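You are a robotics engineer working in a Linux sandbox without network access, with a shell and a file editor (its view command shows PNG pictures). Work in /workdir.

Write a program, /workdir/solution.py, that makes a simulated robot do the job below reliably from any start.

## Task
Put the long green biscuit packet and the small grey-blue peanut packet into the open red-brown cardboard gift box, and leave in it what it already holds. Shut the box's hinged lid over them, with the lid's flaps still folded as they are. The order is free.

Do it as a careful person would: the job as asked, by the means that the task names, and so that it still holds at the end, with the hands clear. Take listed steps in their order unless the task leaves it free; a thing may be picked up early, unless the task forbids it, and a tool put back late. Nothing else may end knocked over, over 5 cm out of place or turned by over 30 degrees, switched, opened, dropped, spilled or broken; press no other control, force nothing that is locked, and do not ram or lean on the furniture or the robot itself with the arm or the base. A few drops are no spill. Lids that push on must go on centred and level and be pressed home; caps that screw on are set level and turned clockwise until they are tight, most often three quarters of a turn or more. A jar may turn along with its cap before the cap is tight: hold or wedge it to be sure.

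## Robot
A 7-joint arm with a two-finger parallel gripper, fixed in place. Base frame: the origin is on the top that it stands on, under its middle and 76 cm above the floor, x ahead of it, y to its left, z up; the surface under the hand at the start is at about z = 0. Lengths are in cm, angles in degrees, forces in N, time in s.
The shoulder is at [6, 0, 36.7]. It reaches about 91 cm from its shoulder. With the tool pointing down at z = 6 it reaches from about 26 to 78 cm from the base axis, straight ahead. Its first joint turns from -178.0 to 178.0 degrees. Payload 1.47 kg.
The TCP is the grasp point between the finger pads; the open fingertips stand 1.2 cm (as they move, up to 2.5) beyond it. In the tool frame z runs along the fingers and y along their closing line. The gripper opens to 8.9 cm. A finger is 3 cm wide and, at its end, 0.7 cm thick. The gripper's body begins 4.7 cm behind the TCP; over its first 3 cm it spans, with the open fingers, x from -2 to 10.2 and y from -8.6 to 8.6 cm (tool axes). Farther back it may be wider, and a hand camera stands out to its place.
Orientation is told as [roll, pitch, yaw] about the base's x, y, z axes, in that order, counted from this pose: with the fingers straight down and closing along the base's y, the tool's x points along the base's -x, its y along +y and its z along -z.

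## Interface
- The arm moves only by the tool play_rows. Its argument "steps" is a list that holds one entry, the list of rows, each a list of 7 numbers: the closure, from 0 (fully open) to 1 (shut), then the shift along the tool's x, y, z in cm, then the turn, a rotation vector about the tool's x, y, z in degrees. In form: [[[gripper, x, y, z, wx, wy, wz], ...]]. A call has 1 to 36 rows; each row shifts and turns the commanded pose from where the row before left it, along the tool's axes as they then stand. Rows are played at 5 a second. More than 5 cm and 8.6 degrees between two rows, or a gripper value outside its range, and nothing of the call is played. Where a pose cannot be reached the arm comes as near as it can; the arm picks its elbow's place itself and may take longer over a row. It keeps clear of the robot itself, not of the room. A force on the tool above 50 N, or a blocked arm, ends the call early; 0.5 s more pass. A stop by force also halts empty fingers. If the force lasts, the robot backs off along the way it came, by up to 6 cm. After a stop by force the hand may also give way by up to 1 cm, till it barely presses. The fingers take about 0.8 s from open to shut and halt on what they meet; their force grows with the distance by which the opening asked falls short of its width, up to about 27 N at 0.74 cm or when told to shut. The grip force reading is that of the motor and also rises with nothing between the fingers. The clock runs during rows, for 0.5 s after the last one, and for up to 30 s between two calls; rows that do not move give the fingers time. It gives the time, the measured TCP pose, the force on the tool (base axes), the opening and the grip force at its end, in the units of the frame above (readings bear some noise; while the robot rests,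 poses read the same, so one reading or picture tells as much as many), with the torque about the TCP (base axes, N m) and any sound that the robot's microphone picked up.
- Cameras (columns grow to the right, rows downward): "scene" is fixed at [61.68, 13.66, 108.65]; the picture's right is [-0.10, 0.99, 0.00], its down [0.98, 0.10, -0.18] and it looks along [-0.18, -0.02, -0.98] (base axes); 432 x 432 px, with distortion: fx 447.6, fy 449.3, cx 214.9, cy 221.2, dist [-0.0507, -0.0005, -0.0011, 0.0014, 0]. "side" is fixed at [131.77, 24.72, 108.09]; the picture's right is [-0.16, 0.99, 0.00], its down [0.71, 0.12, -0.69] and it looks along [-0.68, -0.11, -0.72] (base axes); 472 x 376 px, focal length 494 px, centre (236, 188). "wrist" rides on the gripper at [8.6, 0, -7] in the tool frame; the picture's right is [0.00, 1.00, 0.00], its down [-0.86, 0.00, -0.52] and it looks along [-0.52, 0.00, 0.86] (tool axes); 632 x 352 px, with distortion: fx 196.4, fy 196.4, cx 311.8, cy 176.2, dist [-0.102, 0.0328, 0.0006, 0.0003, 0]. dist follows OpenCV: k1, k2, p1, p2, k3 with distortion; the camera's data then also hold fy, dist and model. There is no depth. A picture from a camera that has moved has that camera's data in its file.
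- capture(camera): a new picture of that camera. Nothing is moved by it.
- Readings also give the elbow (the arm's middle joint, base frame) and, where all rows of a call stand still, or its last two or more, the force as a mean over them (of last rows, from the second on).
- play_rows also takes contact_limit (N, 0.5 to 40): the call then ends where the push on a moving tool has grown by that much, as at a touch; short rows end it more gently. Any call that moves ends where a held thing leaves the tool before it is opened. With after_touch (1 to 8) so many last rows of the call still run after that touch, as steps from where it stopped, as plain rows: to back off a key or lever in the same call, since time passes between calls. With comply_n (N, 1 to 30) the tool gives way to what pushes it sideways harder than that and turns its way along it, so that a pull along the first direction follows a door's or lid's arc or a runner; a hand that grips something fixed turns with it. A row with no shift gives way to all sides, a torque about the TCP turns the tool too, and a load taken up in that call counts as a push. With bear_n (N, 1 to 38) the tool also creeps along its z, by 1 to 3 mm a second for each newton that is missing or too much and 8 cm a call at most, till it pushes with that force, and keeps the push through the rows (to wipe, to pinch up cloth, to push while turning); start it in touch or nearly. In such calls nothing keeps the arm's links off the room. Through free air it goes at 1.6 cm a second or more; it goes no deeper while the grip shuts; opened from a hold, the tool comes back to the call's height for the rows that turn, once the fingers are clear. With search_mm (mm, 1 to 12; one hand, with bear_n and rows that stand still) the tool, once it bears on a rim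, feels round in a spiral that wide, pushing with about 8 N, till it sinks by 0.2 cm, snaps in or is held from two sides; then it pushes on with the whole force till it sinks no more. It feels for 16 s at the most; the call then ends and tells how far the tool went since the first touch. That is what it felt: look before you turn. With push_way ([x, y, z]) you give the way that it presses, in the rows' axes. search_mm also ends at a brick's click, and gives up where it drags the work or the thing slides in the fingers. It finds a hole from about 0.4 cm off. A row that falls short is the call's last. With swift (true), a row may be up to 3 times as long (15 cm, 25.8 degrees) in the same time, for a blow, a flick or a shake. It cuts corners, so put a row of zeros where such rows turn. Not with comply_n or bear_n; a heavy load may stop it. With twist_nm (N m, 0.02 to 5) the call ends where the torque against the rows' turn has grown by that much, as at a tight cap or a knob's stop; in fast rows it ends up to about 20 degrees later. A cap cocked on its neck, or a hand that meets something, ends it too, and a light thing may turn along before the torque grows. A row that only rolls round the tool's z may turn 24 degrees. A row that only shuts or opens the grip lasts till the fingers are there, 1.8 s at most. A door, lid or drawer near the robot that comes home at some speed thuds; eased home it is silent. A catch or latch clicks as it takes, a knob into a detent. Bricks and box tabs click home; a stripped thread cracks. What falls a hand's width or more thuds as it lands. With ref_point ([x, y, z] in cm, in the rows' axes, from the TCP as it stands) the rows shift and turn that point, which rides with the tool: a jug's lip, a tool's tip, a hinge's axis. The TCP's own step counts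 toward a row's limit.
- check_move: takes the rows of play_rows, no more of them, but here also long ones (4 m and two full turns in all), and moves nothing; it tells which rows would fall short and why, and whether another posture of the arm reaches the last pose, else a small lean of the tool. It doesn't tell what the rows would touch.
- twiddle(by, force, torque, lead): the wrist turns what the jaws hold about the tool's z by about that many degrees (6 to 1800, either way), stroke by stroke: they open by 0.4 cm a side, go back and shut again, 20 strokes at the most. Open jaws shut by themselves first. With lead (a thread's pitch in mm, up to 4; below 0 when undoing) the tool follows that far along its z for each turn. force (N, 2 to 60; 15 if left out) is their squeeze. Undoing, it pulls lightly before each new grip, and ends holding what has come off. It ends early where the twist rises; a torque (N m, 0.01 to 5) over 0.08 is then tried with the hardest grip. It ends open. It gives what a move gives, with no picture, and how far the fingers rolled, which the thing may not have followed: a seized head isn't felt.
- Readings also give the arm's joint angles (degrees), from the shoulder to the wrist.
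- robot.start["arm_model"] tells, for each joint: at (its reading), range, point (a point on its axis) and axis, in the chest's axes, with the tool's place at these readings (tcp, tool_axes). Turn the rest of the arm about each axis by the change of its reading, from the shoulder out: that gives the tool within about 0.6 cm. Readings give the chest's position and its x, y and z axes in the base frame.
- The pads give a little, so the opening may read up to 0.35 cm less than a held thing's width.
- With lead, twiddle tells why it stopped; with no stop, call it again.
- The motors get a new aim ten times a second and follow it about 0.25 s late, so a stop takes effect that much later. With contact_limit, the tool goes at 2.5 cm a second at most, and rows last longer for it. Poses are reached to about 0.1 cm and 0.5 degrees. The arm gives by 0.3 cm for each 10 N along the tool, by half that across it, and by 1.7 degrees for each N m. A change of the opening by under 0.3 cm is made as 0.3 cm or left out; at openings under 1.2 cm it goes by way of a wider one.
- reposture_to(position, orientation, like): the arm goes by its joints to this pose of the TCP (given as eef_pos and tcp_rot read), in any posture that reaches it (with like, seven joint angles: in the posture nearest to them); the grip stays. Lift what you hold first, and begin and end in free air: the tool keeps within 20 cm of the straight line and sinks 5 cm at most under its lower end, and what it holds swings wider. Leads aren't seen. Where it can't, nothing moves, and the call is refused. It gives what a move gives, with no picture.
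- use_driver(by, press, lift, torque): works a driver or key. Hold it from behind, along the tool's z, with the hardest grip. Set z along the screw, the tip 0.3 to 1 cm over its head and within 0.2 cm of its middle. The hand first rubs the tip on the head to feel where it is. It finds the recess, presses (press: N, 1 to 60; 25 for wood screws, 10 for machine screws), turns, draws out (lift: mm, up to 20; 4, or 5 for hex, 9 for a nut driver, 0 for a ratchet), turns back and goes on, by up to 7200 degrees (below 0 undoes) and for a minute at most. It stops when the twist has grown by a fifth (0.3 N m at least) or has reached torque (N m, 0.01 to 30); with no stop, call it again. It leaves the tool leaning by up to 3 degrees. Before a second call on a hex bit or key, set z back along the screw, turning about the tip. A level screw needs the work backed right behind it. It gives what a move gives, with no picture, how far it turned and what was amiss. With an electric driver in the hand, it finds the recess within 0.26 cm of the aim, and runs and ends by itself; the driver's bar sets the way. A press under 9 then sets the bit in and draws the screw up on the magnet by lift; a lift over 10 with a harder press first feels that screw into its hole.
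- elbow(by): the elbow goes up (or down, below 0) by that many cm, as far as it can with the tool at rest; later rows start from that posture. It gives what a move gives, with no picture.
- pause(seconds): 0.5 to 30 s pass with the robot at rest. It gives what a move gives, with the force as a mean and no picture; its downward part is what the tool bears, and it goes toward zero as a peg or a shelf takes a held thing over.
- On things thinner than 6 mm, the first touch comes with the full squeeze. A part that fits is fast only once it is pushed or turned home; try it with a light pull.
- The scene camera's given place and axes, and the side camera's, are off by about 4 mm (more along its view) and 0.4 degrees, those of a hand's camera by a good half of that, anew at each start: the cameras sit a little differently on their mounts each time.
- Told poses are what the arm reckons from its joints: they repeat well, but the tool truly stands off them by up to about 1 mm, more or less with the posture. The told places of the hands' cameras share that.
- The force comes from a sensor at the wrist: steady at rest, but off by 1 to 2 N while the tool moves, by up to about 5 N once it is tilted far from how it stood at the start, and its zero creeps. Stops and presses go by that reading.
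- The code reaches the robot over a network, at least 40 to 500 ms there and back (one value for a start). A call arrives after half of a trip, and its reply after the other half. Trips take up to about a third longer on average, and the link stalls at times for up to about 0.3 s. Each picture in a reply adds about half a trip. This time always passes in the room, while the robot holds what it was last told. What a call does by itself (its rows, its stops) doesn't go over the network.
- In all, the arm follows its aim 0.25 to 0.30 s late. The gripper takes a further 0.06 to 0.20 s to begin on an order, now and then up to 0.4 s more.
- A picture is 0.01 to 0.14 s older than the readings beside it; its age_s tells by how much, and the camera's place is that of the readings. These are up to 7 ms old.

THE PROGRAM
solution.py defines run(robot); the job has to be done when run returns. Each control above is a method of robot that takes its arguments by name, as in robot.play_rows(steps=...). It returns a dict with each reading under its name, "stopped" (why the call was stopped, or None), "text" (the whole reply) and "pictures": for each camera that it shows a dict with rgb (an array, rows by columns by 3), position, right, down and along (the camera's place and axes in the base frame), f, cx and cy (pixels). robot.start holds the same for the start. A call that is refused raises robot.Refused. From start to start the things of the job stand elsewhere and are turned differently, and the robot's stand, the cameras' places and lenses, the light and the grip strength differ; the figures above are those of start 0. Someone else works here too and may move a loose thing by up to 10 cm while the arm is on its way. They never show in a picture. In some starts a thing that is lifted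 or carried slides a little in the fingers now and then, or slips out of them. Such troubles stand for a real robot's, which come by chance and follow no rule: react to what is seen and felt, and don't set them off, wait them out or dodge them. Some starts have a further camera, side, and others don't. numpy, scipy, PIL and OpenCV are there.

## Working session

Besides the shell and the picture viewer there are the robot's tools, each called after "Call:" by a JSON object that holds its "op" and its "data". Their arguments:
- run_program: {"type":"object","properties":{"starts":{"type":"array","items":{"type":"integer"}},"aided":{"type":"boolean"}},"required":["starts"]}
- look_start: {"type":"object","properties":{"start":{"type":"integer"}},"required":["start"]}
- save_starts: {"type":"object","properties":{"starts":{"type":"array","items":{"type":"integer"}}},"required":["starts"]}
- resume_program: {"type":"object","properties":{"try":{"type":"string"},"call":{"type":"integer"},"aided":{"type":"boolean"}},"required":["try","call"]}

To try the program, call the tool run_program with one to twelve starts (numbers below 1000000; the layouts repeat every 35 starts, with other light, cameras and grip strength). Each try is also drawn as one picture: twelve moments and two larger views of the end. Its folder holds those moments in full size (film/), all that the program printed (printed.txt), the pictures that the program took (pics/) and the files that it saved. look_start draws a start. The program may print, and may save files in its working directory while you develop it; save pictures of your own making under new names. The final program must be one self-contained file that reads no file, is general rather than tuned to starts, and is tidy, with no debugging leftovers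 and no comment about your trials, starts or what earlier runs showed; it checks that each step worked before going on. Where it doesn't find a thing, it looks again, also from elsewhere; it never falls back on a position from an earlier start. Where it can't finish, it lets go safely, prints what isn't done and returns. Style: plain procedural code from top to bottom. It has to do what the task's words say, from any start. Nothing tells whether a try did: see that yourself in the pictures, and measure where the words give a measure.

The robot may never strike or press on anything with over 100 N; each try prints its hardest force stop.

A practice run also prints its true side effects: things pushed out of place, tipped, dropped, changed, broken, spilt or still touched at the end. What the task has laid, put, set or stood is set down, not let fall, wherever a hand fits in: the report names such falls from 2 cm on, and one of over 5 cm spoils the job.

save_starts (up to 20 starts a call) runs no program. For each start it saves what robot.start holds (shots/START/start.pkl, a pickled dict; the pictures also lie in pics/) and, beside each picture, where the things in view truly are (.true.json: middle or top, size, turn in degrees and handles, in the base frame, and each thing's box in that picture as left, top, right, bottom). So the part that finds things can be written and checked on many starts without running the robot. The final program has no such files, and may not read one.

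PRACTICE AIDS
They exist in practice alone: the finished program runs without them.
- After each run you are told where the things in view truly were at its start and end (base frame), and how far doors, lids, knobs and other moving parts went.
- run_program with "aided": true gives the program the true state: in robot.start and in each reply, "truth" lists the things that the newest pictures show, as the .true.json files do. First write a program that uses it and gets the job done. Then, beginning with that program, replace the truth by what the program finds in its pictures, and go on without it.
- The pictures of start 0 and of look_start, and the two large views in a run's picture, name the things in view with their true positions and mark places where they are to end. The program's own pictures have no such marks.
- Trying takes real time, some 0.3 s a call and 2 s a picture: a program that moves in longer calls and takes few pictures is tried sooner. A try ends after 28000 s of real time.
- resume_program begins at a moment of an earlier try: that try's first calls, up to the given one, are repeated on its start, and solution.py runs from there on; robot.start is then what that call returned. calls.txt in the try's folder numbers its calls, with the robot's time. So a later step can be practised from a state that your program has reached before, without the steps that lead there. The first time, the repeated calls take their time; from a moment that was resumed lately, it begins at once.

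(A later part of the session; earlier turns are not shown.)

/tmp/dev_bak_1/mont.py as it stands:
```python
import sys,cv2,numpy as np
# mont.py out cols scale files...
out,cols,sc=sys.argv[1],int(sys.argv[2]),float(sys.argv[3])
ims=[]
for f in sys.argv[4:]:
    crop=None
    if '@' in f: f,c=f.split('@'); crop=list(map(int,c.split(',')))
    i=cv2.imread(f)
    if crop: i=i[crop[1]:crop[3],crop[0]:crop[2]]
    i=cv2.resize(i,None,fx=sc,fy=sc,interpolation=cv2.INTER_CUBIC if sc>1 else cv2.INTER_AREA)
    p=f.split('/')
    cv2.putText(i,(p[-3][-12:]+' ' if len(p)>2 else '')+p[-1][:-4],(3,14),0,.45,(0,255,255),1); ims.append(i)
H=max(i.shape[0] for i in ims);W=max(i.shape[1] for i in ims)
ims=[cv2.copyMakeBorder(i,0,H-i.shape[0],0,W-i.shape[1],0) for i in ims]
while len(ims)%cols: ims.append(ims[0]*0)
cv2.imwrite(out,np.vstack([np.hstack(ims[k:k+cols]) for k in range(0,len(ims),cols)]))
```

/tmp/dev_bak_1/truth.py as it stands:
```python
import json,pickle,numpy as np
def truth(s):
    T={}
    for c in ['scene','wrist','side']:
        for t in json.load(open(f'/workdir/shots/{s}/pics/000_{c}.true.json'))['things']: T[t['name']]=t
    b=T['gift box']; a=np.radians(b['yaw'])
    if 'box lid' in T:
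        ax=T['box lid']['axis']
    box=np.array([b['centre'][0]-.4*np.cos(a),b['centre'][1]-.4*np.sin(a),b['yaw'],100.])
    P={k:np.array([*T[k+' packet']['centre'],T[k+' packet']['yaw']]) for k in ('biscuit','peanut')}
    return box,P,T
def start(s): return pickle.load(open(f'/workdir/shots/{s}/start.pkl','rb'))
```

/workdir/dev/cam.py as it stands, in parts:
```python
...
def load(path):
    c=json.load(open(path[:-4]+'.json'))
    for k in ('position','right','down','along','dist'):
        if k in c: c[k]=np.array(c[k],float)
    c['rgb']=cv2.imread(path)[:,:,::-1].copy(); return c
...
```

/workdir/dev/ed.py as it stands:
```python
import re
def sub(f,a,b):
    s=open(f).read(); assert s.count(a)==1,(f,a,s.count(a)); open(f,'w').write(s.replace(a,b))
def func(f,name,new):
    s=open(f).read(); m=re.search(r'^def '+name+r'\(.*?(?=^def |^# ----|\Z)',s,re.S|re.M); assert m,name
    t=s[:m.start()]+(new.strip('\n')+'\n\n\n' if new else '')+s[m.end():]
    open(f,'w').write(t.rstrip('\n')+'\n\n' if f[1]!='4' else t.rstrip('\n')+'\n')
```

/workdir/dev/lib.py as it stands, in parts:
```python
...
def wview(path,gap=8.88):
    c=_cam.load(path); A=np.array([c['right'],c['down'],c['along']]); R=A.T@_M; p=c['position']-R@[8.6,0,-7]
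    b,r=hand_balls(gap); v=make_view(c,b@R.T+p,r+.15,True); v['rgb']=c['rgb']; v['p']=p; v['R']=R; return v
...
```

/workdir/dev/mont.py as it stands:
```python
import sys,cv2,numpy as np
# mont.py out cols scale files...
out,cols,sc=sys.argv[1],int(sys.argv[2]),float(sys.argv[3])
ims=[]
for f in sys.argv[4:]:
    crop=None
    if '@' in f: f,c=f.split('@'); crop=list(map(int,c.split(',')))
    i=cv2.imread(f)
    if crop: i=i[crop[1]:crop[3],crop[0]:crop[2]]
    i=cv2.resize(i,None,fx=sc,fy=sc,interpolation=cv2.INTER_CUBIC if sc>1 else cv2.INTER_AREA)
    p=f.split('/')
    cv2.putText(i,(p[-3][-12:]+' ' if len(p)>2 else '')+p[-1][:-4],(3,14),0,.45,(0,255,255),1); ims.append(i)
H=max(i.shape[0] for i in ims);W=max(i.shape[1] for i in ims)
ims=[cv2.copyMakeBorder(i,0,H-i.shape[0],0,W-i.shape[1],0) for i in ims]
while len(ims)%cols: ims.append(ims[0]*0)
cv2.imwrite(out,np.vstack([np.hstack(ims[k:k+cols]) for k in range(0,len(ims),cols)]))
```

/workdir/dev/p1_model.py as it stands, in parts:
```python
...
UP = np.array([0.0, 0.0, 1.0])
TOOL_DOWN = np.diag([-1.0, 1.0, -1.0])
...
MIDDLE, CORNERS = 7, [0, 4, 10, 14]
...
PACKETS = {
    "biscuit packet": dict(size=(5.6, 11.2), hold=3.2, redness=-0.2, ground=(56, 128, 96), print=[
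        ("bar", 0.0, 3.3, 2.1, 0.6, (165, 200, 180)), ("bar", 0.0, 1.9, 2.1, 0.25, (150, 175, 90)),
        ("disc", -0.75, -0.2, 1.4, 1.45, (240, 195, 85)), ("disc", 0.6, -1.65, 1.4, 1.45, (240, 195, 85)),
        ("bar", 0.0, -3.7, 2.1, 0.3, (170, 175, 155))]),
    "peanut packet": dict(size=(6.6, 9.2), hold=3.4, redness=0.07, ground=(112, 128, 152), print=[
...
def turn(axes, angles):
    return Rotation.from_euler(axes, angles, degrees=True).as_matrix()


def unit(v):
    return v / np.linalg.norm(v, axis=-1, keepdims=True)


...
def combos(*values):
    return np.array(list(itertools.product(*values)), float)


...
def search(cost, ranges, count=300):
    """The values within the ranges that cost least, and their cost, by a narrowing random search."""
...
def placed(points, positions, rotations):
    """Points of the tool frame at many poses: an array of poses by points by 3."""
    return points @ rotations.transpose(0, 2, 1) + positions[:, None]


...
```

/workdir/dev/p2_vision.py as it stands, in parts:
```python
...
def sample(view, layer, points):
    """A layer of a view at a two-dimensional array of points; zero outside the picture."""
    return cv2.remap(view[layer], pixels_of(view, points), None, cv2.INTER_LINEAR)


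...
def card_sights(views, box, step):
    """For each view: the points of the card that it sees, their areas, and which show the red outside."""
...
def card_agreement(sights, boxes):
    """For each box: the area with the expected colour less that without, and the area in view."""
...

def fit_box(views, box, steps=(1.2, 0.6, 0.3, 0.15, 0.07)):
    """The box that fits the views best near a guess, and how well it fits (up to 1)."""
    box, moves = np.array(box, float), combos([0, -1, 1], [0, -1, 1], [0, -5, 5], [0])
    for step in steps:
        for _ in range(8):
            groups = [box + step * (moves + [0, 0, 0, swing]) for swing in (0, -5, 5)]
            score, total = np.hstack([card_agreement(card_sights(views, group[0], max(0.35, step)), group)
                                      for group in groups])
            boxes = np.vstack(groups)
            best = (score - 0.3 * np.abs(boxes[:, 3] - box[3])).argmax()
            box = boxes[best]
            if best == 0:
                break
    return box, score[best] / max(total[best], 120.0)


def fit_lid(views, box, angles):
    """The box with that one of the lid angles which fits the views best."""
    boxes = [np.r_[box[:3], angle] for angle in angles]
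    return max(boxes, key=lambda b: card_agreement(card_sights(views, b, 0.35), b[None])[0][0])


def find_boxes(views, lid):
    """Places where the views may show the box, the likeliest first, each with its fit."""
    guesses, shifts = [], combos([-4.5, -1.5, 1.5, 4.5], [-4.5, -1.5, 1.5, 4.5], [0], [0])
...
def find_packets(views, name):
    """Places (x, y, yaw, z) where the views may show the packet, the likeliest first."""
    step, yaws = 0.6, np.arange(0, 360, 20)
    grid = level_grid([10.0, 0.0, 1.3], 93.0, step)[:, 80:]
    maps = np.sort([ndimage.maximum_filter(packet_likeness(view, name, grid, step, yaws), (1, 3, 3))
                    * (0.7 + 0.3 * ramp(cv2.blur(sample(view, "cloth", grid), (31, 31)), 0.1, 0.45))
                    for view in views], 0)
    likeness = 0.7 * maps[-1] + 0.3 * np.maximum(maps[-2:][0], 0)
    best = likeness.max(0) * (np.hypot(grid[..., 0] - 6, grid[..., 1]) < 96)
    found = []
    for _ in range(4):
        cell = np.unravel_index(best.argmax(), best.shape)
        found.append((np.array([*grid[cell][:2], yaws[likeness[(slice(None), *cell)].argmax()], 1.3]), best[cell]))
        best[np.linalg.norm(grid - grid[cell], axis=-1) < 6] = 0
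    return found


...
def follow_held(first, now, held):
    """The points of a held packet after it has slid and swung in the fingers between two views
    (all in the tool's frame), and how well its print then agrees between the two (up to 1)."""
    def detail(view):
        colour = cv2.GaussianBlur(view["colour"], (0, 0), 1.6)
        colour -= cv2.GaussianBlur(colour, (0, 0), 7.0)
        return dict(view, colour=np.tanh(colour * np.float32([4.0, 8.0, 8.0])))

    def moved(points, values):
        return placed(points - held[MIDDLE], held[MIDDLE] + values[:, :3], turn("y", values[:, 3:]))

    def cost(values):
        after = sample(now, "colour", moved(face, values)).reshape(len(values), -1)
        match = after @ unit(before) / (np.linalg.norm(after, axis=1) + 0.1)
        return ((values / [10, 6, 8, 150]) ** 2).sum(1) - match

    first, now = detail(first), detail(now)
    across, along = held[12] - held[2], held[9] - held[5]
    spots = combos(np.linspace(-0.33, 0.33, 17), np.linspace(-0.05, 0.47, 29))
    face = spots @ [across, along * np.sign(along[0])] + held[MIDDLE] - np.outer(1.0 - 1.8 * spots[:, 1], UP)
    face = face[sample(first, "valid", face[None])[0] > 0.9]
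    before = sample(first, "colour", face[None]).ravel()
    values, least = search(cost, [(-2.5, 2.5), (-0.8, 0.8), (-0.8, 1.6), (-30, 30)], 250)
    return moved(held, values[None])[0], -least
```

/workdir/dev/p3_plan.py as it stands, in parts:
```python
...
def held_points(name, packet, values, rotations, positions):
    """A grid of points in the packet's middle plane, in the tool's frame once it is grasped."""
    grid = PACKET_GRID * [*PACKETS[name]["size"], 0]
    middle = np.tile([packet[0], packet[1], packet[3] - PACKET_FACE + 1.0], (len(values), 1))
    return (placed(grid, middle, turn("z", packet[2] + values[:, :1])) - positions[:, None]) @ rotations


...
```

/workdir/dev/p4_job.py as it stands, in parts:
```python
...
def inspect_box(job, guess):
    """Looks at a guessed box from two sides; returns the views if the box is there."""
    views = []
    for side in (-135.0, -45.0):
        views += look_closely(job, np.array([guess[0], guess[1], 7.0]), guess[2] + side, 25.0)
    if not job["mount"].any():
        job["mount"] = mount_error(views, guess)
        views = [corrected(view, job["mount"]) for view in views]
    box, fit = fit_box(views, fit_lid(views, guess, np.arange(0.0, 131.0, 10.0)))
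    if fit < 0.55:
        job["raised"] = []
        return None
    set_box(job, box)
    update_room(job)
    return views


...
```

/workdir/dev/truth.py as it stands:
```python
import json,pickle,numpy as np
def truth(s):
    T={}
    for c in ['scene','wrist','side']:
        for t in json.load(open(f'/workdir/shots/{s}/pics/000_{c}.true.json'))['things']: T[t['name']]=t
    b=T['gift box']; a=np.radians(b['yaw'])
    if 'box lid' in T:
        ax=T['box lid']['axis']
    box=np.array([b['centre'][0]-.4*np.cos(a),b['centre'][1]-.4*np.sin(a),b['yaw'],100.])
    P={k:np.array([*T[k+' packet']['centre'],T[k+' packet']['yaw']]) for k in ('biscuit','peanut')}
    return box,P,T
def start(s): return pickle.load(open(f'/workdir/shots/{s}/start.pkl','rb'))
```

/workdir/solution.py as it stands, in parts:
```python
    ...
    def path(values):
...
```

View /tmp/m.png

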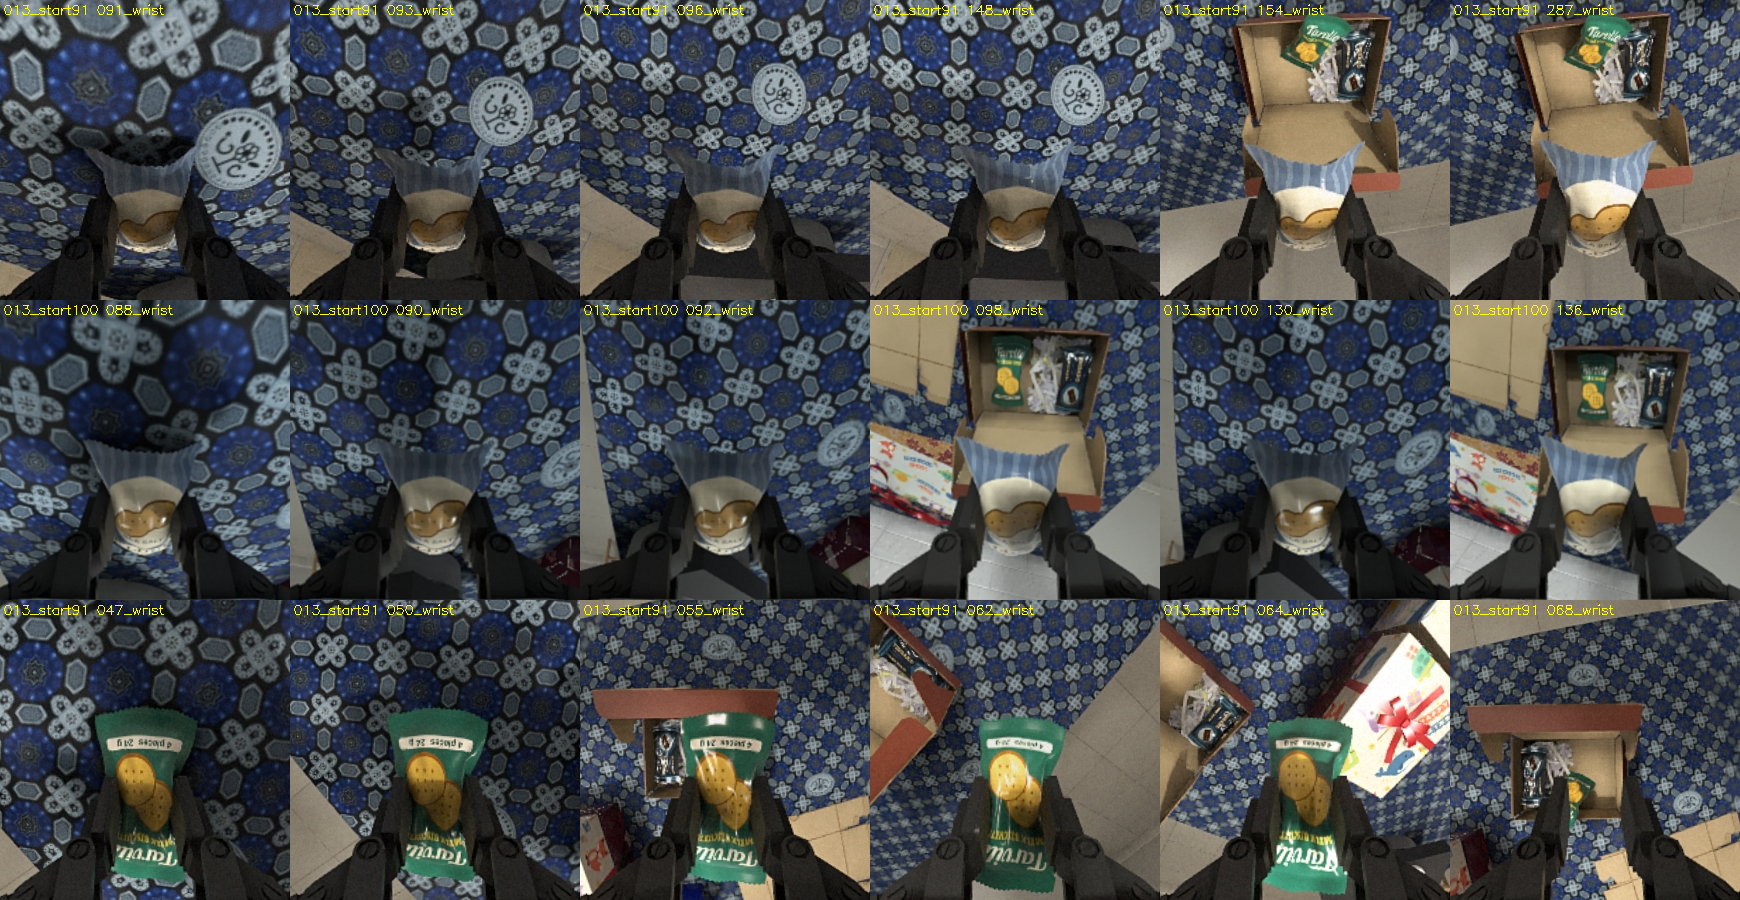

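```bash
cd /workdir/dev; cat > mkheld.py <<'EOF'
from lib import *
import re,glob,pickle
D=[]
for d in sorted(glob.glob('../runs/01[1-9]_*')+glob.glob('../runs/02*')):
    run=d.split('/')[-1]
    if run.startswith('012'): continue
    F=[f for f in sorted(glob.glob(f'{d}/pics/*.png')) if '/000_' not in f]
    T={};P={};ref=None;lastheld=-9;first=False
    for l in open(d+'/log.txt'):
        m=re.match(r'\s+([\d.]+) at (\[.*?\]) (\[.*?\]) gap ([\d.]+)',l)
        if m: p,r,g=[eval(m[k]) for k in (2,3,4)]; R=turn('xyz',r)@TOOL_DOWN
        m=re.match(r'  pic (\w+) #(\d+)',l)
        if m:
            n=int(m[2]); T.update({k:np.array(eval(f'[{c}]')) for k,c in re.findall(r'(bisc|pean) \[(.*?)\]',l)}); P[n]=(np.array(p),R,g,dict(T)) if n>2 else None
        m=re.match(r'plan_transfer \((\w+ packet) \[(.*?)\]\) -> \(\[(.*?)\]',l)
        if m: name=m[1]; pk=np.array(m[2].split(),float); val=np.array(m[3].split(),float)[None,:4]; first=True
        if l.startswith('held'):
            nudge=lastheld==n-1 and not first and wasfirstview and np.linalg.norm(P[n][0]-P[n-1][0])<5
            if first: ref=n-1; held=held_points(name,pk,val,P[ref][1][None],P[ref][0][None])[0]; first=False
            a=n-1 if nudge else ref
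            def hv(k):
                v=wview(F[k],P[k][2]); return dict(lens=v['lens'],valid=v['valid'],colour=v['colour'].astype('f2'),eye=(v['eye']-P[k][0])@P[k][1],axes=v['axes']@P[k][1])
            rel=lambda k:(P[k][3][name[:4]]-P[k][0])@P[k][1]
            if name[:4] in P[n][3] and name[:4] in P[a][3]:
                D.append(dict(run=run,a=a,n=n,name=name,nudge=nudge,held=held,A=hv(a),B=hv(n),ra=rel(a),rb=rel(n),q=float(l.split()[-1])))
            if not nudge: ref=n
            lastheld=n; wasfirstview=not nudge
pickle.dump(D,open('/tmp/held.pkl','wb')); print(len(D))
for name in PACKETS:
    X=[d for d in D if d['name']==name and np.linalg.norm(d['ra'])<4]; print(name,np.mean([d['ra']-d['held'][7] for d in X],0),np.std([d['ra']-d['held'][7] for d in X],0))
EOF
python3 mkheld.py
cat > t14.py <<'EOF'
from lib import *
import pickle
D=pickle.load(open('/tmp/held.pkl','rb'))
def fh(first, now, held, s1,s2,w,lo,hi,ac,up):
    def detail(view):
        colour = cv2.GaussianBlur(view["colour"].astype('f4'), (0, 0), s1)
        colour -= cv2.GaussianBlur(colour, (0, 0), s2)
        return dict(view, colour=np.tanh(colour * np.float32(w)))
    def moved(points, values):
        return placed(points - held[MIDDLE], held[MIDDLE] + values[:, :3], turn("y", values[:, 3:]))
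    def cost(values):
        after = sample(now, "colour", moved(face, values)).reshape(len(values), -1)
        match = after @ unit(before) / (np.linalg.norm(after, axis=1) + 0.1)
        return ((values / [10, 6, 8, 150]) ** 2).sum(1) - match
    first, now = detail(first), detail(now)
    across, along = held[12] - held[2], held[9] - held[5]
    spots = combos(np.linspace(-ac, ac, 15), np.linspace(lo, hi, 29))
    face = spots @ [across, along * np.sign(along[0])] + held[MIDDLE] - np.outer(up*(1.0 - 3.6 * spots[:, 1]**2), UP)
    face = face[sample(first, "valid", face[None])[0] > 0.9]
    before = sample(first, "colour", face[None]).ravel()
    values, least = search(cost, [(-2.5, 2.5), (-0.8, 0.8), (-0.8, 1.6), (-30, 30)], 150)
    return values,-least
def ev(*a):
    o=[]
    for name in PACKETS:
        R={}
        for d in D:
            if d['name']!=name: continue
            ha,hb=np.linalg.norm(d['ra'])<5,np.linalg.norm(d['rb'])<5
            v,q=fh(d['A'],d['B'],d['held'],*a)
            k=('held' if ha and hb else 'lost')+('N' if d['nudge'] else '')
            R.setdefault(k,[]).append(q)
            if ha and hb: R.setdefault('err',[]).append(np.linalg.norm(v[:3]-(d['rb']-d['ra'])))
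        o.append(' '.join(f'{k}:{np.sort(R[k])[:3] if k[0]=="h" else np.sort(R[k])[-3:]}' for k in sorted(R))+f' med {np.median(R["held"]):.2f} {np.median(R["err"]):.2f}')
    print(a); print('  '+'\n  '.join(o),flush=True)
for a in eval(sys.argv[1]): ev(*a)
EOF
export OMP_NUM_THREADS=1; python3 t14.py "[(1.6,7,[4,8,8],-.25,.33,.25,1.2),(2,12,[2,8,8],-.25,.33,.25,1.2),(2,12,[1,6,6],-.25,.33,.25,1.2)]" > /tmp/a.txt & python3 t14.py "[(2,20,[1,6,6],-.25,.33,.25,1.2),(2,12,[2,8,8],-.3,.4,.27,1.2),(2,12,[0.01,6,6],-.25,.33,.25,1.2)]"; wait; cat /tmp/a.txt
```

```text
159
biscuit packet [ 0.02 -0.02  0.14] [0.2  0.09 0.13]
peanut packet [-0.09 -0.   -0.19] [0.19 0.1  0.3 ]
(2, 20, [1, 6, 6], -0.25, 0.33, 0.25, 1.2)
  err:[0.34 0.47 2.66] held:[0.33 0.74 0.78] heldN:[0.85 0.92 0.96] lost:[0.29 0.31 0.33] lostN:[0.58 0.59 0.64] med 0.97 0.13
  err:[0.71 0.8  0.88] held:[0.6  0.61 0.69] heldN:[0.76 0.79 0.79] lost:[0.4  0.5  0.83] lostN:[0.8  0.8  0.93] med 0.92 0.14
(2, 12, [2, 8, 8], -0.3, 0.4, 0.27, 1.2)
  err:[0.44 0.58 2.2 ] held:[0.37 0.72 0.75] heldN:[0.79 0.9  0.94] lost:[0.19 0.2  0.2 ] lostN:[0.37 0.44 0.48] med 0.94 0.12
  err:[0.6  0.75 0.95] held:[0.56 0.56 0.62] heldN:[0.64 0.71 0.75] lost:[0.37 0.4  0.73] lostN:[0.74 0.76 0.89] med 0.86 0.16
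(2, 12, [0.01, 6, 6], -0.25, 0.33, 0.25, 1.2)
  err:[0.37 0.66 2.25] held:[0.37 0.68 0.73] heldN:[0.77 0.88 0.96] lost:[0.23 0.24 0.32] lostN:[0.41 0.44 0.48] med 0.97 0.13
  err:[0.83 0.88 0.89] held:[0.57 0.67 0.72] heldN:[0.61 0.71 0.74] lost:[0.35 0.47 0.83] lostN:[0.65 0.72 0.92] med 0.94 0.15
(1.6, 7, [4, 8, 8], -0.25, 0.33, 0.25, 1.2)
  err:[0.34 0.64 2.12] held:[0.33 0.63 0.65] heldN:[0.73 0.87 0.92] lost:[0.19 0.21 0.23] lostN:[0.25 0.28 0.38] med 0.94 0.12
  err:[1.02 1.29 1.48] held:[0.58 0.59 0.6 ] heldN:[0.52 0.67 0.76] lost:[0.28 0.34 0.67] lostN:[0.64 0.64 0.85] med 0.84 0.14
(2, 12, [2, 8, 8], -0.25, 0.33, 0.25, 1.2)
  err:[0.34 0.55 2.31] held:[0.35 0.7  0.7 ] heldN:[0.77 0.89 0.94] lost:[0.23 0.25 0.27] lostN:[0.39 0.43 0.49] med 0.95 0.12
  err:[0.84 0.85 0.91] held:[0.59 0.6  0.65] heldN:[0.66 0.7  0.79] lost:[0.34 0.44 0.76] lostN:[0.74 0.75 0.9 ] med 0.89 0.15
(2, 12, [1, 6, 6], -0.25, 0.33, 0.25, 1.2)
  err:[0.39 0.6  2.22] held:[0.37 0.69 0.72] heldN:[0.77 0.88 0.95] lost:[0.22 0.24 0.29] lostN:[0.39 0.44 0.49] med 0.96 0.12
  err:[0.81 0.81 0.83] held:[0.59 0.62 0.67] heldN:[0.66 0.67 0.77] lost:[0.39 0.4  0.8 ] lostN:[0.69 0.73 0.91] med 0.90 0.14
```

```bash
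cd /workdir/dev; cat > t15.py <<'EOF'
exec(open('t14.py').read().split('def ev')[0])
a=(2,20,[1,6,6],-.25,.33,.25,1.2); fs=[]
for d in D:
    ha,hb=np.linalg.norm(d['ra'])<5,np.linalg.norm(d['rb'])<5
    v,q=fh(d['A'],d['B'],d['held'],*a)
    if (ha and hb and (q<.75 or np.linalg.norm(v[:3]-d['rb']+d['ra'])>.6)) or (not(ha and hb) and q>.45):
        print(d['run'],d['a'],d['n'],d['name'][:4],d['nudge'],d['ra'].round(1),d['rb'].round(1),v.round(1),round(q,2),d['q']); fs+=[pic(d['run'],d['a'])+'@200,130,430,320',pic(d['run'],d['n'])+'@200,130,430,320']
os.system('python3 mont.py /tmp/m.png 8 0.9 '+' '.join(fs))
EOF
python3 t15.py
```

```text
011_start19 27 28 pean False [-0.3  0.2  2.4] [-4.4 -0.4  6.1] [-0.7 -0.5  1.  25.6] 0.83 0.53
011_start19 28 29 pean True [-4.4 -0.4  6.1] [-5.8 -0.8  9.3] [ 0.  -0.2  1.2  9.8] 0.93 0.9
011_start19 39 40 pean True [25.2  4.6 19.4] [23.3 10.6 19.4] [ -1.   -0.3   0.2 -11.1] 0.8 0.57
011_start19 50 51 pean False [ 0.2 -0.2  1.6] [ 0.3 -0.1  1.6] [-0.5 -0.1  0.4 -5.8] 0.82 0.71
011_start20 39 41 pean False [0.2 0.  2.2] [ 0.2 -0.   2.5] [ 0.  -0.   0.4 -1.2] 0.61 0.73
011_start21 16 17 bisc True [-2.1  6.6 30.9] [-0.3  6.8 30.9] [-0.5  0.1  0.2  6.1] 0.64 0.49
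011_start21 50 51 bisc True [-38.2 -37.4 -20.2] [-46.1 -27.  -20.3] [-0.5  0.7  0.6 10.9] 0.59 0.38
011_start21 72 82 bisc False [ 0.1 -0.1  2.5] [1.1 0.  3.2] [-1.1  0.4 -0.7 -8.3] 0.33 0.31
011_start23 28 30 pean False [0.5 0.  2.2] [0.4 0.  2.3] [ 0.   0.  -0.1  1.9] 0.6 0.71
011_start26 27 28 pean False [0.3 0.  2.2] [0.5 0.1 2.5] [-0.3 -0.1  0.9 -1.3] 0.91 0.67
011_start26 28 30 pean False [0.5 0.1 2.5] [0.6 0.1 2.6] [  0.1   0.   -0.8 -15.6] 0.73 0.59
011_start3 28 29 pean False [ 0.3 -0.2  2.3] [ 0.5 -0.1  2.5] [ 0.  -0.2  0.8  1.4] 0.92 0.64
011_start3 29 31 pean False [ 0.5 -0.1  2.5] [15.7 20.5 18.3] [-0.6  0.3  0.1  3.3] 0.5 0.27
011_start3 31 32 pean True [15.7 20.5 18.3] [10.2 23.6 18.4] [-0.4 -0.5  0.9  3.7] 0.8 0.5
013_start100 69 71 pean False [-0.1  0.   1.3] [0.1 0.1 1.3] [-0.3 -0.3  0.3  5.6] 0.76 0.46
013_start73 28 29 bisc False [ 0.1 -0.   2.1] [-0.  -0.1  2. ] [-0.2  0.1  0.1 -2.2] 0.74 0.63
013_start91 29 30 bisc True [-15.5  -4.   18.6] [-15.9  -0.1  18.7] [-0.3  0.8  0.6  5.8] 0.58 0.27
013_start93 46 47 pean False [ 0.2 -0.1  1.3] [ 0.2 -0.1  1.4] [-0.4 -0.1  0.4 -1.6] 0.69 0.72
```

View /tmp/m.png

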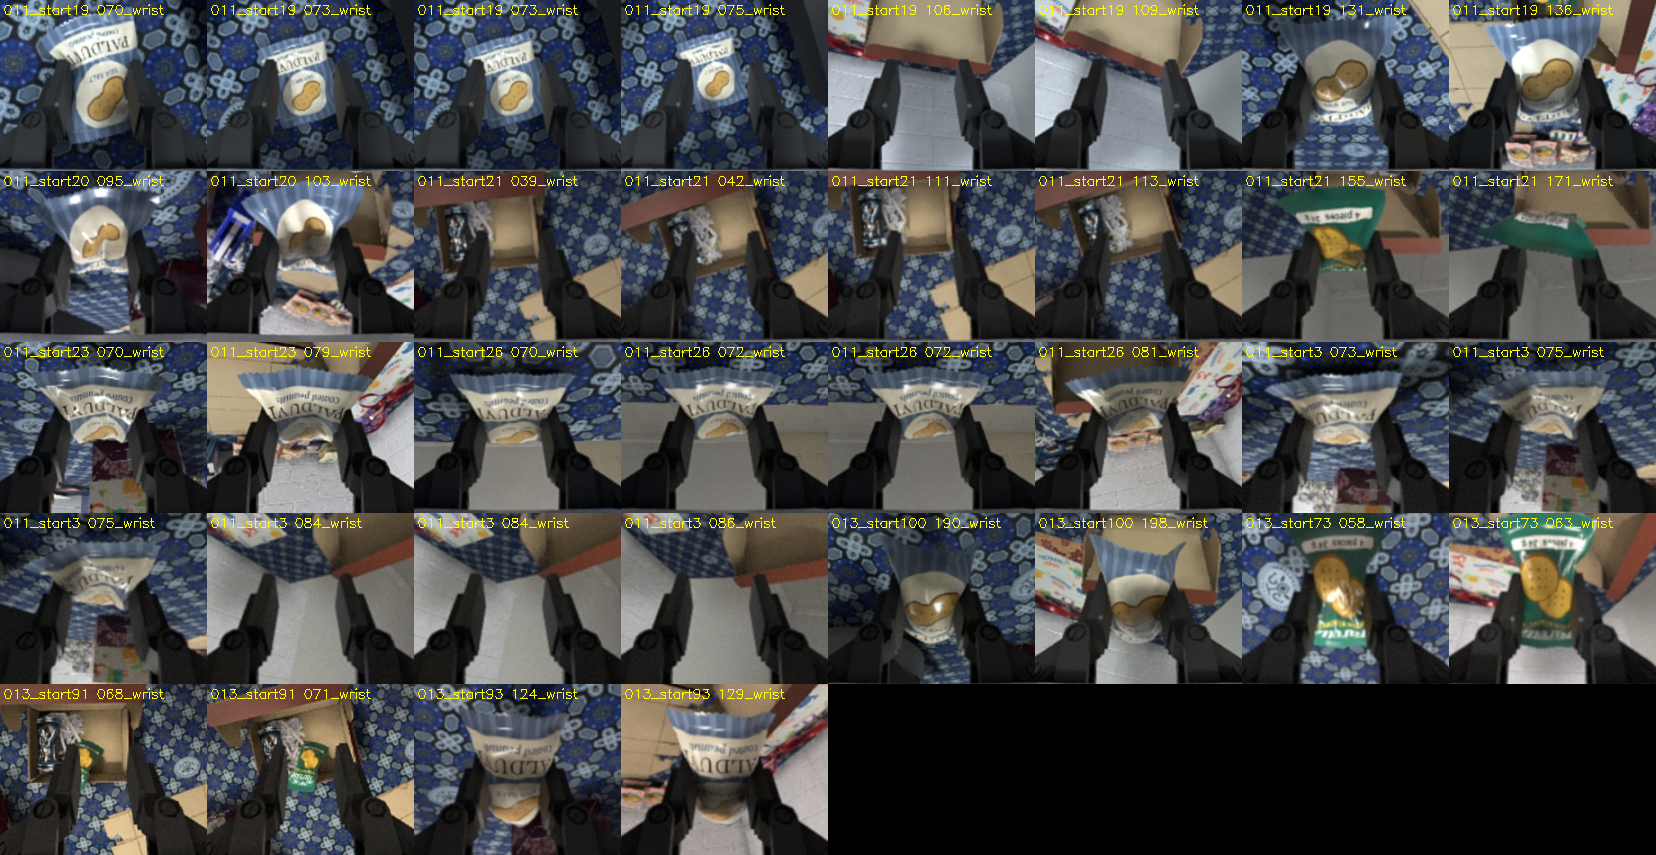

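```bash
cd /workdir/dev; cat x_creep.py; cat ../runs/012_start11/printed.txt | cut -c1-220
```

```text
np.set_printoptions(precision=1, suppress=True, linewidth=200)
def run(robot):
    job = dict(robot=robot, arm=arm_chain(robot.start), cameras=[], reply=robot.start, pose=measured_pose(robot.start), gap=FULL_GAP, mount=np.zeros(6), held=None, packed={})
    T = {t["name"]: t for t in robot.start["truth"][::-1]}
    b = T["gift box"]; job.update(box=np.array([*b["centre"][:2], b["yaw"], 100.]), card=box_field(100.), room=room_field(np.zeros((0, 3))))
    rb = np.hypot(b["centre"][0] - 6, b["centre"][1])
    A = [(0,0,0,0),(15,0,0,0),(-15,0,0,0),(0,0,15,0),(25,0,0,0),(25,5,15,0),(0,0,0,1.4)]
    B = [(0,0,0,.7),(-15,0,0,.7),(25,0,0,.7),(25,5,15,.7),(-15,0,0,1.4),(25,0,0,1.4),(25,5,15,1.4)]
    name, trials = {35: ("biscuit packet", A), 32: ("biscuit packet", B), 67: ("peanut packet", A), 62: ("peanut packet", B)}[min((35,32,67,62), key=lambda r: abs(r - rb))]
    packet = np.array([*T[name]["centre"][:2], T[name]["yaw"], 1.3]); W = PACKETS[name]["size"][0]; H = PACKETS[name]["hold"]; home = packet.copy()
    def true():
        r = robot.capture(camera="wrist")
        c = [t["centre"] for t in r["truth"] if t["name"] == name]
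        return np.array(min(c, key=lambda c: np.linalg.norm(c[:2] - packet[:2]))) if c else np.full(3, np.nan)
    for trial in trials:
        swing_to(job, plan_look(job, np.r_[packet[:2], 1.3], np.degrees(np.arctan2(packet[1], packet[0] - 6)), 60.))
        packet, q = fit_packet([look(job)], name, packet, 12.0, [1.3])
        if q < .55: print("lost", q); return
        PACKETS[name]["hold"] = H - trial[3]
        vals = np.array([[f + trial[2], trial[0], trial[1], 0] for f in (0, 180)], float)
        cs = grasp_strain(job, name, packet, vals); v = vals[cs.argmin()][None]
        (R,), (p,), (way,) = grasp_poses(name, packet, v)
        swing_to(job, (p + way, R)); move(job, [(p + .2 * way, R)], gaps=[W + APPROACH]); close_on(job, name, packet, R)
        F = job["reply"]["finger_force"]
        rel = lambda: (true() - measured_pose(job["reply"])[0]) @ measured_pose(job["reply"])[1]
        r0 = rel(); move(job, [(p + 8 * UP, R)], 1.5); out = [rel() - r0]
        h = np.r_[home[:2], 12.]
        for k in range(3):
            path = [(h + a, turn("xyz", e) @ R) for a, e in (([4,0,0],[18,0,20]), ([0,4,3],[0,18,0]), ([-4,0,0],[-18,0,-20]), ([0,-4,3],[0,-18,0]), ([0,0,0],[0,0,0]))]
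            move(job, path, 4.); robot.pause(seconds=3.); out.append(rel() - r0)
            if np.linalg.norm(out[-1]) > 4: break
        if np.linalg.norm(out[-1]) < 4: move(job, [(np.r_[home[:2], p[2] + .3], R)], 1.)
        set_gap(job, W + RELEASE); rise(job); packet[:2] = true()[:2]
        print(trial, f"q{q:.2f} F{F}", *out)
(0, 0, 0, 0) q0.84 F0.6 [-0.1  0.   0. ] [-0.  -0.1  0.1] [-0.1 -0.   0. ] [-0.  -0.   0.1]
(15, 0, 0, 0) q0.78 F0.3 [-0.   0.1  0. ] [-0.1  0.1 -0. ] [-0. -0. -0.] [-0.1  0.  -0. ]
(-15, 0, 0, 0) q0.78 F1.1 [0.1 0.1 0.2] [0. 0. 0.] [0.1 0.  0.2] [-0.  -0.   0.1]
(0, 0, 15, 0) q0.78 F0.9 [0.1 0.1 0.1] [-0.   0.   0.1] [-0.   0.   0.1] [-0.1  0.   0.1]
(25, 0, 0, 0) q0.76 F0.5 [-0.   0.   0.2] [-0.   0.   0.2] [0.  0.  0.3] [-0.  -0.1  0.4]
(25, 5, 15, 0) q0.77 F0.3 [-5.  -0.6  6.7] [-2.9 -2.3 10.1]
(0, 0, 0, 1.4) q0.81 F1.9 [-0.1  0.   0.1] [-0.1 -0.   0. ] [-0.2  0.   0. ] [-0.1 -0.  -0. ]
```

```bash
cd /workdir/dev; cat > /tmp/e.py <<'EOF'
import sys,re; sys.path.insert(0,'/workdir/dev')
from ed import *
func('p2_vision.py','fit_box','''
def fit_box(views, box, steps=(1.2, 0.6, 0.3, 0.15, 0.07)):
    """The box that fits the views best near a guess, and how well it fits (up to 1)."""
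    box, moves = np.array(box, float), combos([0, -1, 1], [0, -1, 1], [0, -5, 5], [0])
    for step in steps:
        sights = card_sights(views, box, max(0.35, step))
        for _ in range(8):
            score, total = card_agreement(sights, box + step * moves)
            best = score.argmax()
            box += step * moves[best]
            if best == 0:
                break
    return box, score[best] / max(total[best], 120.0)


def fit_box_and_lid(views, guess):
    """The same, but with the lid at another angle if that fits clearly better."""
    box, fit = fit_box(views, guess)
    if fit > 0.86:
        return box, fit
    others = [fit_box(views, np.r_[box[:3], lid], (1.2, 0.6, 0.3, 0.15)) for lid in np.arange(40.0, 125.0, 4.0)]
    other = max(others, key=lambda other: other[1])
    return other if other[1] > fit + 0.06 else (box, fit)
''')
sub('p4_job.py','fit_box(views, fit_lid(views, guess, np.arange(0.0, 131.0, 10.0)))','fit_box_and_lid(views, guess)')
sub('p2_vision.py','''        colour = cv2.GaussianBlur(view["colour"], (0, 0), 1.6)
        colour -= cv2.GaussianBlur(colour, (0, 0), 7.0)
        return dict(view, colour=np.tanh(colour * np.float32([4.0, 8.0, 8.0])))''','''        colour = cv2.GaussianBlur(view["colour"], (0, 0), 2.0)
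        colour -= cv2.GaussianBlur(colour, (0, 0), 14.0)
        return dict(view, colour=np.tanh(colour * np.float32([1.0, 6.0, 6.0])))''')
sub('p2_vision.py','np.linspace(-0.33, 0.33, 17), np.linspace(-0.05, 0.47, 29)','np.linspace(-0.25, 0.25, 15), np.linspace(-0.22, 0.35, 29)')
sub('p2_vision.py','np.outer(1.0 - 1.8 * spots[:, 1], UP)','np.outer(1.2 - 4.3 * spots[:, 1] ** 2, UP)')
s=open('x_creep.py').read()
s=re.sub(r'    A = .*\n    B = .*\n','    A = [(27,3,6,o) for o in (0,1,-1,2)]+[(-25,3,6,o) for o in (0,1,-1)]\n    B = [(35,0,0,o) for o in (0,1,-1,2)]+[(25,5,14,o) for o in (0,1,-1)]\n',s)
s=s.replace('        PACKETS[name]["hold"] = H - trial[3]\n','')
s=s.replace('''        (R,), (p,), (way,) = grasp''','''        a = np.radians(packet[2] + 90 + v[0, 0]); packet[:2] += trial[3] * np.sign(trial[0]) * np.array([np.cos(a), np.sin(a)])
        (R,), (p,), (way,) = grasp''').replace('range(3)','range(4)').replace('*out)','*[np.linalg.norm(o).round(1) for o in out], out[-1])')
open('x_creep.py','w').write(s)
EOF
python3 /tmp/e.py; cat p1_* p2_* p3_* p4_* x_creep.py > ../solution.py
```

```text
(no output)
```

Call:
{"op": "run_program", "data": {"starts": [11,12,16,6], "aided": true}}

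```text
start 11: the program ran to its end; ended at 377 s after 171 calls; force stops 0; side effects: biscuits was dropped, not set down; biscuit packet was let fall 8 cm into its place; picture: runs/014_start11/film.png
truly, at the start (base frame, cm): biscuit packet middle [41.8, 45.6, 1.0], turned 142.0 degrees; gift box middle [39.9, 9.2, 3.2], turned -42.0 degrees; peanut packet middle [20.3, 26.0, 1.0], turned -29.0 degrees; box lid middle [45.0, 15.5, 13.0], turned to -10.0 degrees (shut 90.0, open -90.0); box tuck flap middle [44.9, 15.4, 19.7], turned to 102.0 degrees (shut 90.0, open 0.0); box left lid wing middle [37.2, 19.8, 13.0], turned to 88.0 degrees (shut 90.0, open 0.0); box right lid wing middle [50.1, 8.1, 13.0], turned to 88.0 degrees (shut 90.0, open 0.0); wafer bar middle [34.9, 13.7, 2.5], turned -42.0 degrees; handful of shredded paper middle [36.6, 12.2, 0.9], turned -42.0 degrees
truly, at the end (base frame, cm): biscuit packet middle [45.1, 55.4, 0.9]; gift box middle [39.9, 9.2, 3.2], turned -42.0 degrees; peanut packet middle [20.3, 26.0, 1.0], turned -29.0 degrees; box lid middle [45.0, 15.5, 13.0], turned to -10.0 degrees (shut 90.0, open -90.0); box left lid wing middle [37.2, 19.8, 13.0], turned to 88.0 degrees (shut 90.0, open 0.0); box tuck flap middle [44.9, 15.4, 19.7], turned to 102.0 degrees (shut 90.0, open 0.0); wafer bar middle [34.9, 13.7, 2.5], turned -42.0 degrees; handful of shredded paper middle [36.6, 12.2, 0.9], turned -42.0 degrees; box right lid wing middle [50.1, 8.1, 13.0], turned to 88.0 degrees (shut 90.0, open 0.0); upper blank left front tab middle [69.6, 21.2, 0.2], turned to 0.0 degrees (shut 90.0, open 0.0); lower blank left front tab middle [70.7, 22.1, 0.1], turned to 0.0 degrees (shut 90.0, open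 0.0); lower blank front wall middle [63.0, 13.3, 0.1], turned to 0.0 degrees (shut 90.0, open 0.0); upper blank front wall middle [62.2, 12.2, 0.2], turned to 0.0 degrees (shut 90.0, open 0.0)
truly, parts that move: box lid turns from 90 (shut) to -90 (open) degrees: -10 at the start, -10 to -10 on the way, -10 at the end; box tuck flap turns from 90 (shut) to 0 (open) degrees: 102 at the start, 102 to 102 on the way, 102 at the end; box left lid wing turns from 90 (shut) to 0 (open) degrees: 88 at the start, 88 to 88 on the way, 88 at the end; box right lid wing turns from 90 (shut) to 0 (open) degrees: 88 at the start, 88 to 88 on the way, 88 at the end; upper blank left front tab turns from 90 (shut) to 0 (open) degrees: 0 at the start, 0 to 0 on the way, 0 at the end; lower blank left front tab turns from 90 (shut) to 0 (open) degrees: 0 at the start, 0 to 0 on the way, 0 at the end; lower blank front wall turns from 90 (shut) to 0 (open) degrees: 0 at the start, 0 to 0 on the way, 0 at the end; upper blank front wall turns from 90 (shut) to 0 (open) degrees: 0 at the start, 0 to 0 on the way, 0 at the end
(27, 3, 6, 0) q0.83 F0.5 0.1 0.1 0.2 0.2 0.1 [ 0.  -0.   0.1]
(27, 3, 6, 1) q0.79 F1.1 0.1 0.1 0.1 0.2 0.2 [ 0.  -0.2  0. ]
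(27, 3, 6, -1) q0.78 F0.8 0.2 0.2 0.2 0.2 0.2 [-0.1 -0.   0.2]
(27, 3, 6, 2) q0.78 F0.4 0.3 9.6 [-3.3 -4.1  8. ]
(-25, 3, 6, 0) q0.78 F0.9 0.1 0.2 0.2 0.3 0.3 [-0.1 -0.1  0.3]
(-25, 3, 6, 1) q0.78 F0.8 0.1 0.2 0.2 0.3 0.2 [-0.1  0.1  0.1]
(-25, 3, 6, -1) q0.79 F1.2 0.2 0.4 0.7 0.8 14.4 [13.1  1.8  5.6]

start 12: the program ran to its end; ended at 351 s after 168 calls; force stops 0; side effects: biscuits was dropped, not set down; biscuit packet was let fall 9 cm into its place; picture: runs/014_start12/film.png
truly, at the start (base frame, cm): biscuit packet middle [42.8, 47.3, 1.0], turned -171.0 degrees; gift box middle [33.1, 17.2, 3.2], turned -140.0 degrees; peanut packet middle [26.4, 39.5, 1.0], turned -104.0 degrees; box lid middle [38.6, 11.2, 13.0], turned to -10.0 degrees (shut 90.0, open -90.0)
truly, at the end (base frame, cm): biscuit packet middle [43.9, 53.7, 0.9]; gift box middle [33.1, 17.2, 3.2], turned -140.0 degrees; peanut packet middle [26.4, 39.5, 1.0], turned -104.0 degrees; box lid middle [38.6, 11.2, 13.0], turned to -10.0 degrees (shut 90.0, open -90.0); box left lid wing middle [44.0, 18.4, 13.0], turned to 88.0 degrees (shut 90.0, open 0.0); wafer bar middle [38.3, 21.5, 2.5], turned -140.0 degrees; box tuck flap middle [38.5, 11.3, 19.7], turned to 102.0 degrees (shut 90.0, open 0.0); handful of shredded paper middle [36.5, 20.0, 0.9], turned -140.0 degrees; box right lid wing middle [30.6, 7.3, 13.0], turned to 88.0 degrees (shut 90.0, open 0.0)
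truly, parts that move: box lid turns from 90 (shut) to -90 (open) degrees: -10 at the start, -10 to -10 on the way, -10 at the end; box left lid wing turns from 90 (shut) to 0 (open) degrees: 88 at the start, 88 to 88 on the way, 88 at the end; box tuck flap turns from 90 (shut) to 0 (open) degrees: 102 at the start, 102 to 102 on the way, 102 at the end; box right lid wing turns from 90 (shut) to 0 (open) degrees: 88 at the start, 88 to 88 on the way, 88 at the end; lower blank front wall turns from 90 (shut) to 0 (open) degrees: 0 at the start, 0 to 0 on the way, 0 at the end; upper blank front wall turns from 90 (shut) to 0 (open) degrees: 0 at the start, 0 to 0 on the way, 0 at the end; upper blank left front tab turns from 90 (shut) to 0 (open) degrees: 0 at the start, 0 to 0 on the way, 0 at the end; lower blank left front tab turns from 90 (shut) to 0 (open) degrees: 0 at the start, 0 to 0 on the way, 0 at the end
(35, 0, 0, 0) q0.82 F1.0 0.1 0.1 0.2 0.2 0.3 [-0.2 -0.1  0.2]
(35, 0, 0, 1) q0.78 F0.8 0.1 0.2 0.2 0.2 0.2 [-0.2 -0.  -0. ]
(35, 0, 0, -1) q0.77 F1.3 0.2 0.1 0.6 0.5 0.6 [-0.5  0.   0.3]
(35, 0, 0, 2) q0.78 F1.1 0.3 0.3 0.4 0.4 0.6 [-0.2 -0.1  0.6]
(25, 5, 14, 0) q0.76 F0.9 0.4 0.4 0.7 0.9 1.0 [-0.6 -0.   0.8]
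(25, 5, 14, 1) q0.77 F0.8 0.1 0.1 0.5 11.7 [-3.3 -6.4  9.3]
(25, 5, 14, -1) q0.76 F0.5 8.3 11.6 [-6.9 -7.3  5.8]

start 16: the program ran to its end; ended at 407 s after 177 calls; force stops 0; side effects: peanuts was dropped, not set down; peanut packet was let fall 10 cm into its place; picture: runs/014_start16/film.png
truly, at the start (base frame, cm): biscuit packet middle [54.0, 60.9, 1.0], turned 111.0 degrees; gift box middle [64.9, 33.7, 3.2], turned 47.0 degrees; peanut packet middle [34.1, 38.0, 1.0], turned -180.0 degrees; box lid middle [58.7, 38.9, 13.0], turned to -10.0 degrees (shut 90.0, open -90.0); box left lid wing middle [54.3, 31.1, 13.0], turned to 88.0 degrees (shut 90.0, open 0.0); box tuck flap middle [58.8, 38.8, 19.7], turned to 102.0 degrees (shut 90.0, open 0.0)
truly, at the end (base frame, cm): biscuit packet middle [54.0, 60.9, 1.0], turned 111.0 degrees; gift box middle [64.9, 33.7, 3.2], turned 47.0 degrees; peanut packet middle [34.8, 36.7, 0.9]; box lid middle [58.7, 38.9, 13.0], turned to -10.0 degrees (shut 90.0, open -90.0); box tuck flap middle [58.8, 38.8, 19.7], turned to 102.0 degrees (shut 90.0, open 0.0); box left lid wing middle [54.3, 31.1, 13.0], turned to 88.0 degrees (shut 90.0, open 0.0); box right lid wing middle [66.1, 43.9, 13.0], turned to 88.0 degrees (shut 90.0, open 0.0); wafer bar middle [60.3, 28.8, 2.5], turned 47.0 degrees; gift with a red bow middle [57.8, 13.9, 10.0], turned -134.0 degrees; handful of shredded paper middle [61.9, 30.4, 0.9], turned 47.0 degrees; maroon gift middle [58.0, 14.0, 3.2], turned -135.0 degrees
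truly, parts that move: box lid turns from 90 (shut) to -90 (open) degrees: -10 at the start, -10 to -10 on the way, -10 at the end; box left lid wing turns from 90 (shut) to 0 (open) degrees: 88 at the start, 88 to 88 on the way, 88 at the end; box tuck flap turns from 90 (shut) to 0 (open) degrees: 102 at the start, 102 to 102 on the way, 102 at the end; box right lid wing turns from 90 (shut) to 0 (open) degrees: 88 at the start, 88 to 88 on the way, 88 at the end
(27, 3, 6, 0) q0.89 F1.4 0.3 0.6 0.9 1.2 1.3 [-1.   0.   0.9]
(27, 3, 6, 1) q0.86 F1.3 0.2 0.5 0.6 0.9 0.8 [-0.5 -0.   0.6]
(27, 3, 6, -1) q0.87 F1.1 0.4 2.1 2.5 2.5 2.7 [-2.1 -0.1  1.6]
(27, 3, 6, 2) q0.84 F1.2 0.2 0.3 0.3 0.3 0.5 [-0.3  0.1  0.4]
(-25, 3, 6, 0) q0.86 F0.8 0.2 0.4 0.6 1.0 9.3 [5.7 0.8 7.3]
(-25, 3, 6, 1) q0.85 F1.4 0.2 0.5 0.8 10.1 [ 7.3 -2.6  6.5]
(-25, 3, 6, -1) q0.86 F1.0 0.4 1.1 1.4 2.0 2.4 [ 1.8 -0.2  1.5]

start 6: the program ran to its end; ended at 454 s after 172 calls; force stops 0; side effects: peanuts was dropped, not set down; peanut packet was let fall 8 cm into its place; picture: runs/014_start6/film.png
truly, at the start (base frame, cm): biscuit packet middle [52.8, 53.3, 1.0], turned -77.0 degrees; gift box middle [59.2, 32.1, 3.2], turned 47.0 degrees; peanut packet middle [28.9, 34.2, 1.0], turned 117.0 degrees; box lid middle [52.9, 37.2, 13.0], turned to -10.0 degrees (shut 90.0, open -90.0); box left lid wing middle [48.6, 29.5, 13.0], turned to 88.0 degrees (shut 90.0, open 0.0); box tuck flap middle [53.0, 37.1, 19.7], turned to 102.0 degrees (shut 90.0, open 0.0); gift with a red bow middle [29.5, -14.3, 10.0], turned -134.0 degrees; piece of tape middle [51.7, -13.2, 7.6], turned -142.0 degrees; upper blank right front tab middle [54.3, 3.5, 0.2], turned to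 -0.0 degrees (shut 90.0, open 0.0); lower blank right front tab middle [54.9, 4.9, 0.1], turned to -0.0 degrees (shut 90.0, open 0.0); wafer bar middle [54.6, 27.1, 2.5], turned 47.0 degrees; maroon gift middle [29.7, -14.3, 3.2], turned -135.0 degrees; upper blank front wall middle [62.2, 12.2, 0.2], turned to 0.0 degrees (shut 90.0, open 0.0)
truly, at the end (base frame, cm): biscuit packet middle [52.8, 53.3, 1.0], turned -77.0 degrees; gift box middle [59.2, 32.1, 3.2], turned 47.0 degrees; peanut packet middle [25.9, 28.7, 0.9]; box lid middle [52.9, 37.2, 13.0], turned to -10.0 degrees (shut 90.0, open -90.0); box left lid wing middle [48.6, 29.5, 13.0], turned to 88.0 degrees (shut 90.0, open 0.0); box tuck flap middle [53.0, 37.1, 19.7], turned to 102.0 degrees (shut 90.0, open 0.0); box right lid wing middle [60.3, 42.2, 13.0], turned to 88.0 degrees (shut 90.0, open 0.0); wafer bar middle [54.6, 27.1, 2.5], turned 47.0 degrees; handful of shredded paper middle [56.2, 28.8, 0.9], turned 47.0 degrees
truly, parts that move: box lid turns from 90 (shut) to -90 (open) degrees: -10 at the start, -10 to -10 on the way, -10 at the end; box left lid wing turns from 90 (shut) to 0 (open) degrees: 88 at the start, 88 to 88 on the way, 88 at the end; box tuck flap turns from 90 (shut) to 0 (open) degrees: 102 at the start, 102 to 102 on the way, 102 at the end; upper blank right front tab turns from 90 (shut) to 0 (open) degrees: -0 at the start, -0 to -0 on the way, -0 at the end; lower blank right front tab turns from 90 (shut) to 0 (open) degrees: -0 at the start, -0 to -0 on the way, -0 at the end; upper blank front wall turns from 90 (shut) to 0 (open) degrees: 0 at the start, 0 to 0 on the way, 0 at the end; box right lid wing turns from 90 (shut) to 0 (open) degrees: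 88 at the start, 88 to 88 on the way, 88 at the end; lower blank front wall turns from 90 (shut) to 0 (open) degrees: 0 at the start, 0 to 0 on the way, 0 at the end
(35, 0, 0, 0) q0.88 F1.7 0.2 0.4 1.1 1.3 1.3 [-1.1  0.   0.7]
(35, 0, 0, 1) q0.85 F1.4 0.1 0.2 0.2 0.2 0.4 [-0.2 -0.1  0.3]
(35, 0, 0, -1) q0.87 F1.0 0.2 0.2 0.6 0.8 1.0 [-0.8 -0.1  0.6]
(35, 0, 0, 2) q0.81 F1.2 0.1 0.1 0.1 0.1 0.1 [ 0.  -0.1 -0. ]
(25, 5, 14, 0) q0.88 F1.2 0.2 0.3 0.3 0.4 0.6 [-0.4  0.   0.5]
(25, 5, 14, 1) q0.88 F0.9 0.3 0.3 0.3 0.3 0.7 [-0.5  0.1  0.5]
(25, 5, 14, -1) q0.86 F0.9 0.3 11.8 [-10.6   1.4   5. ]
```

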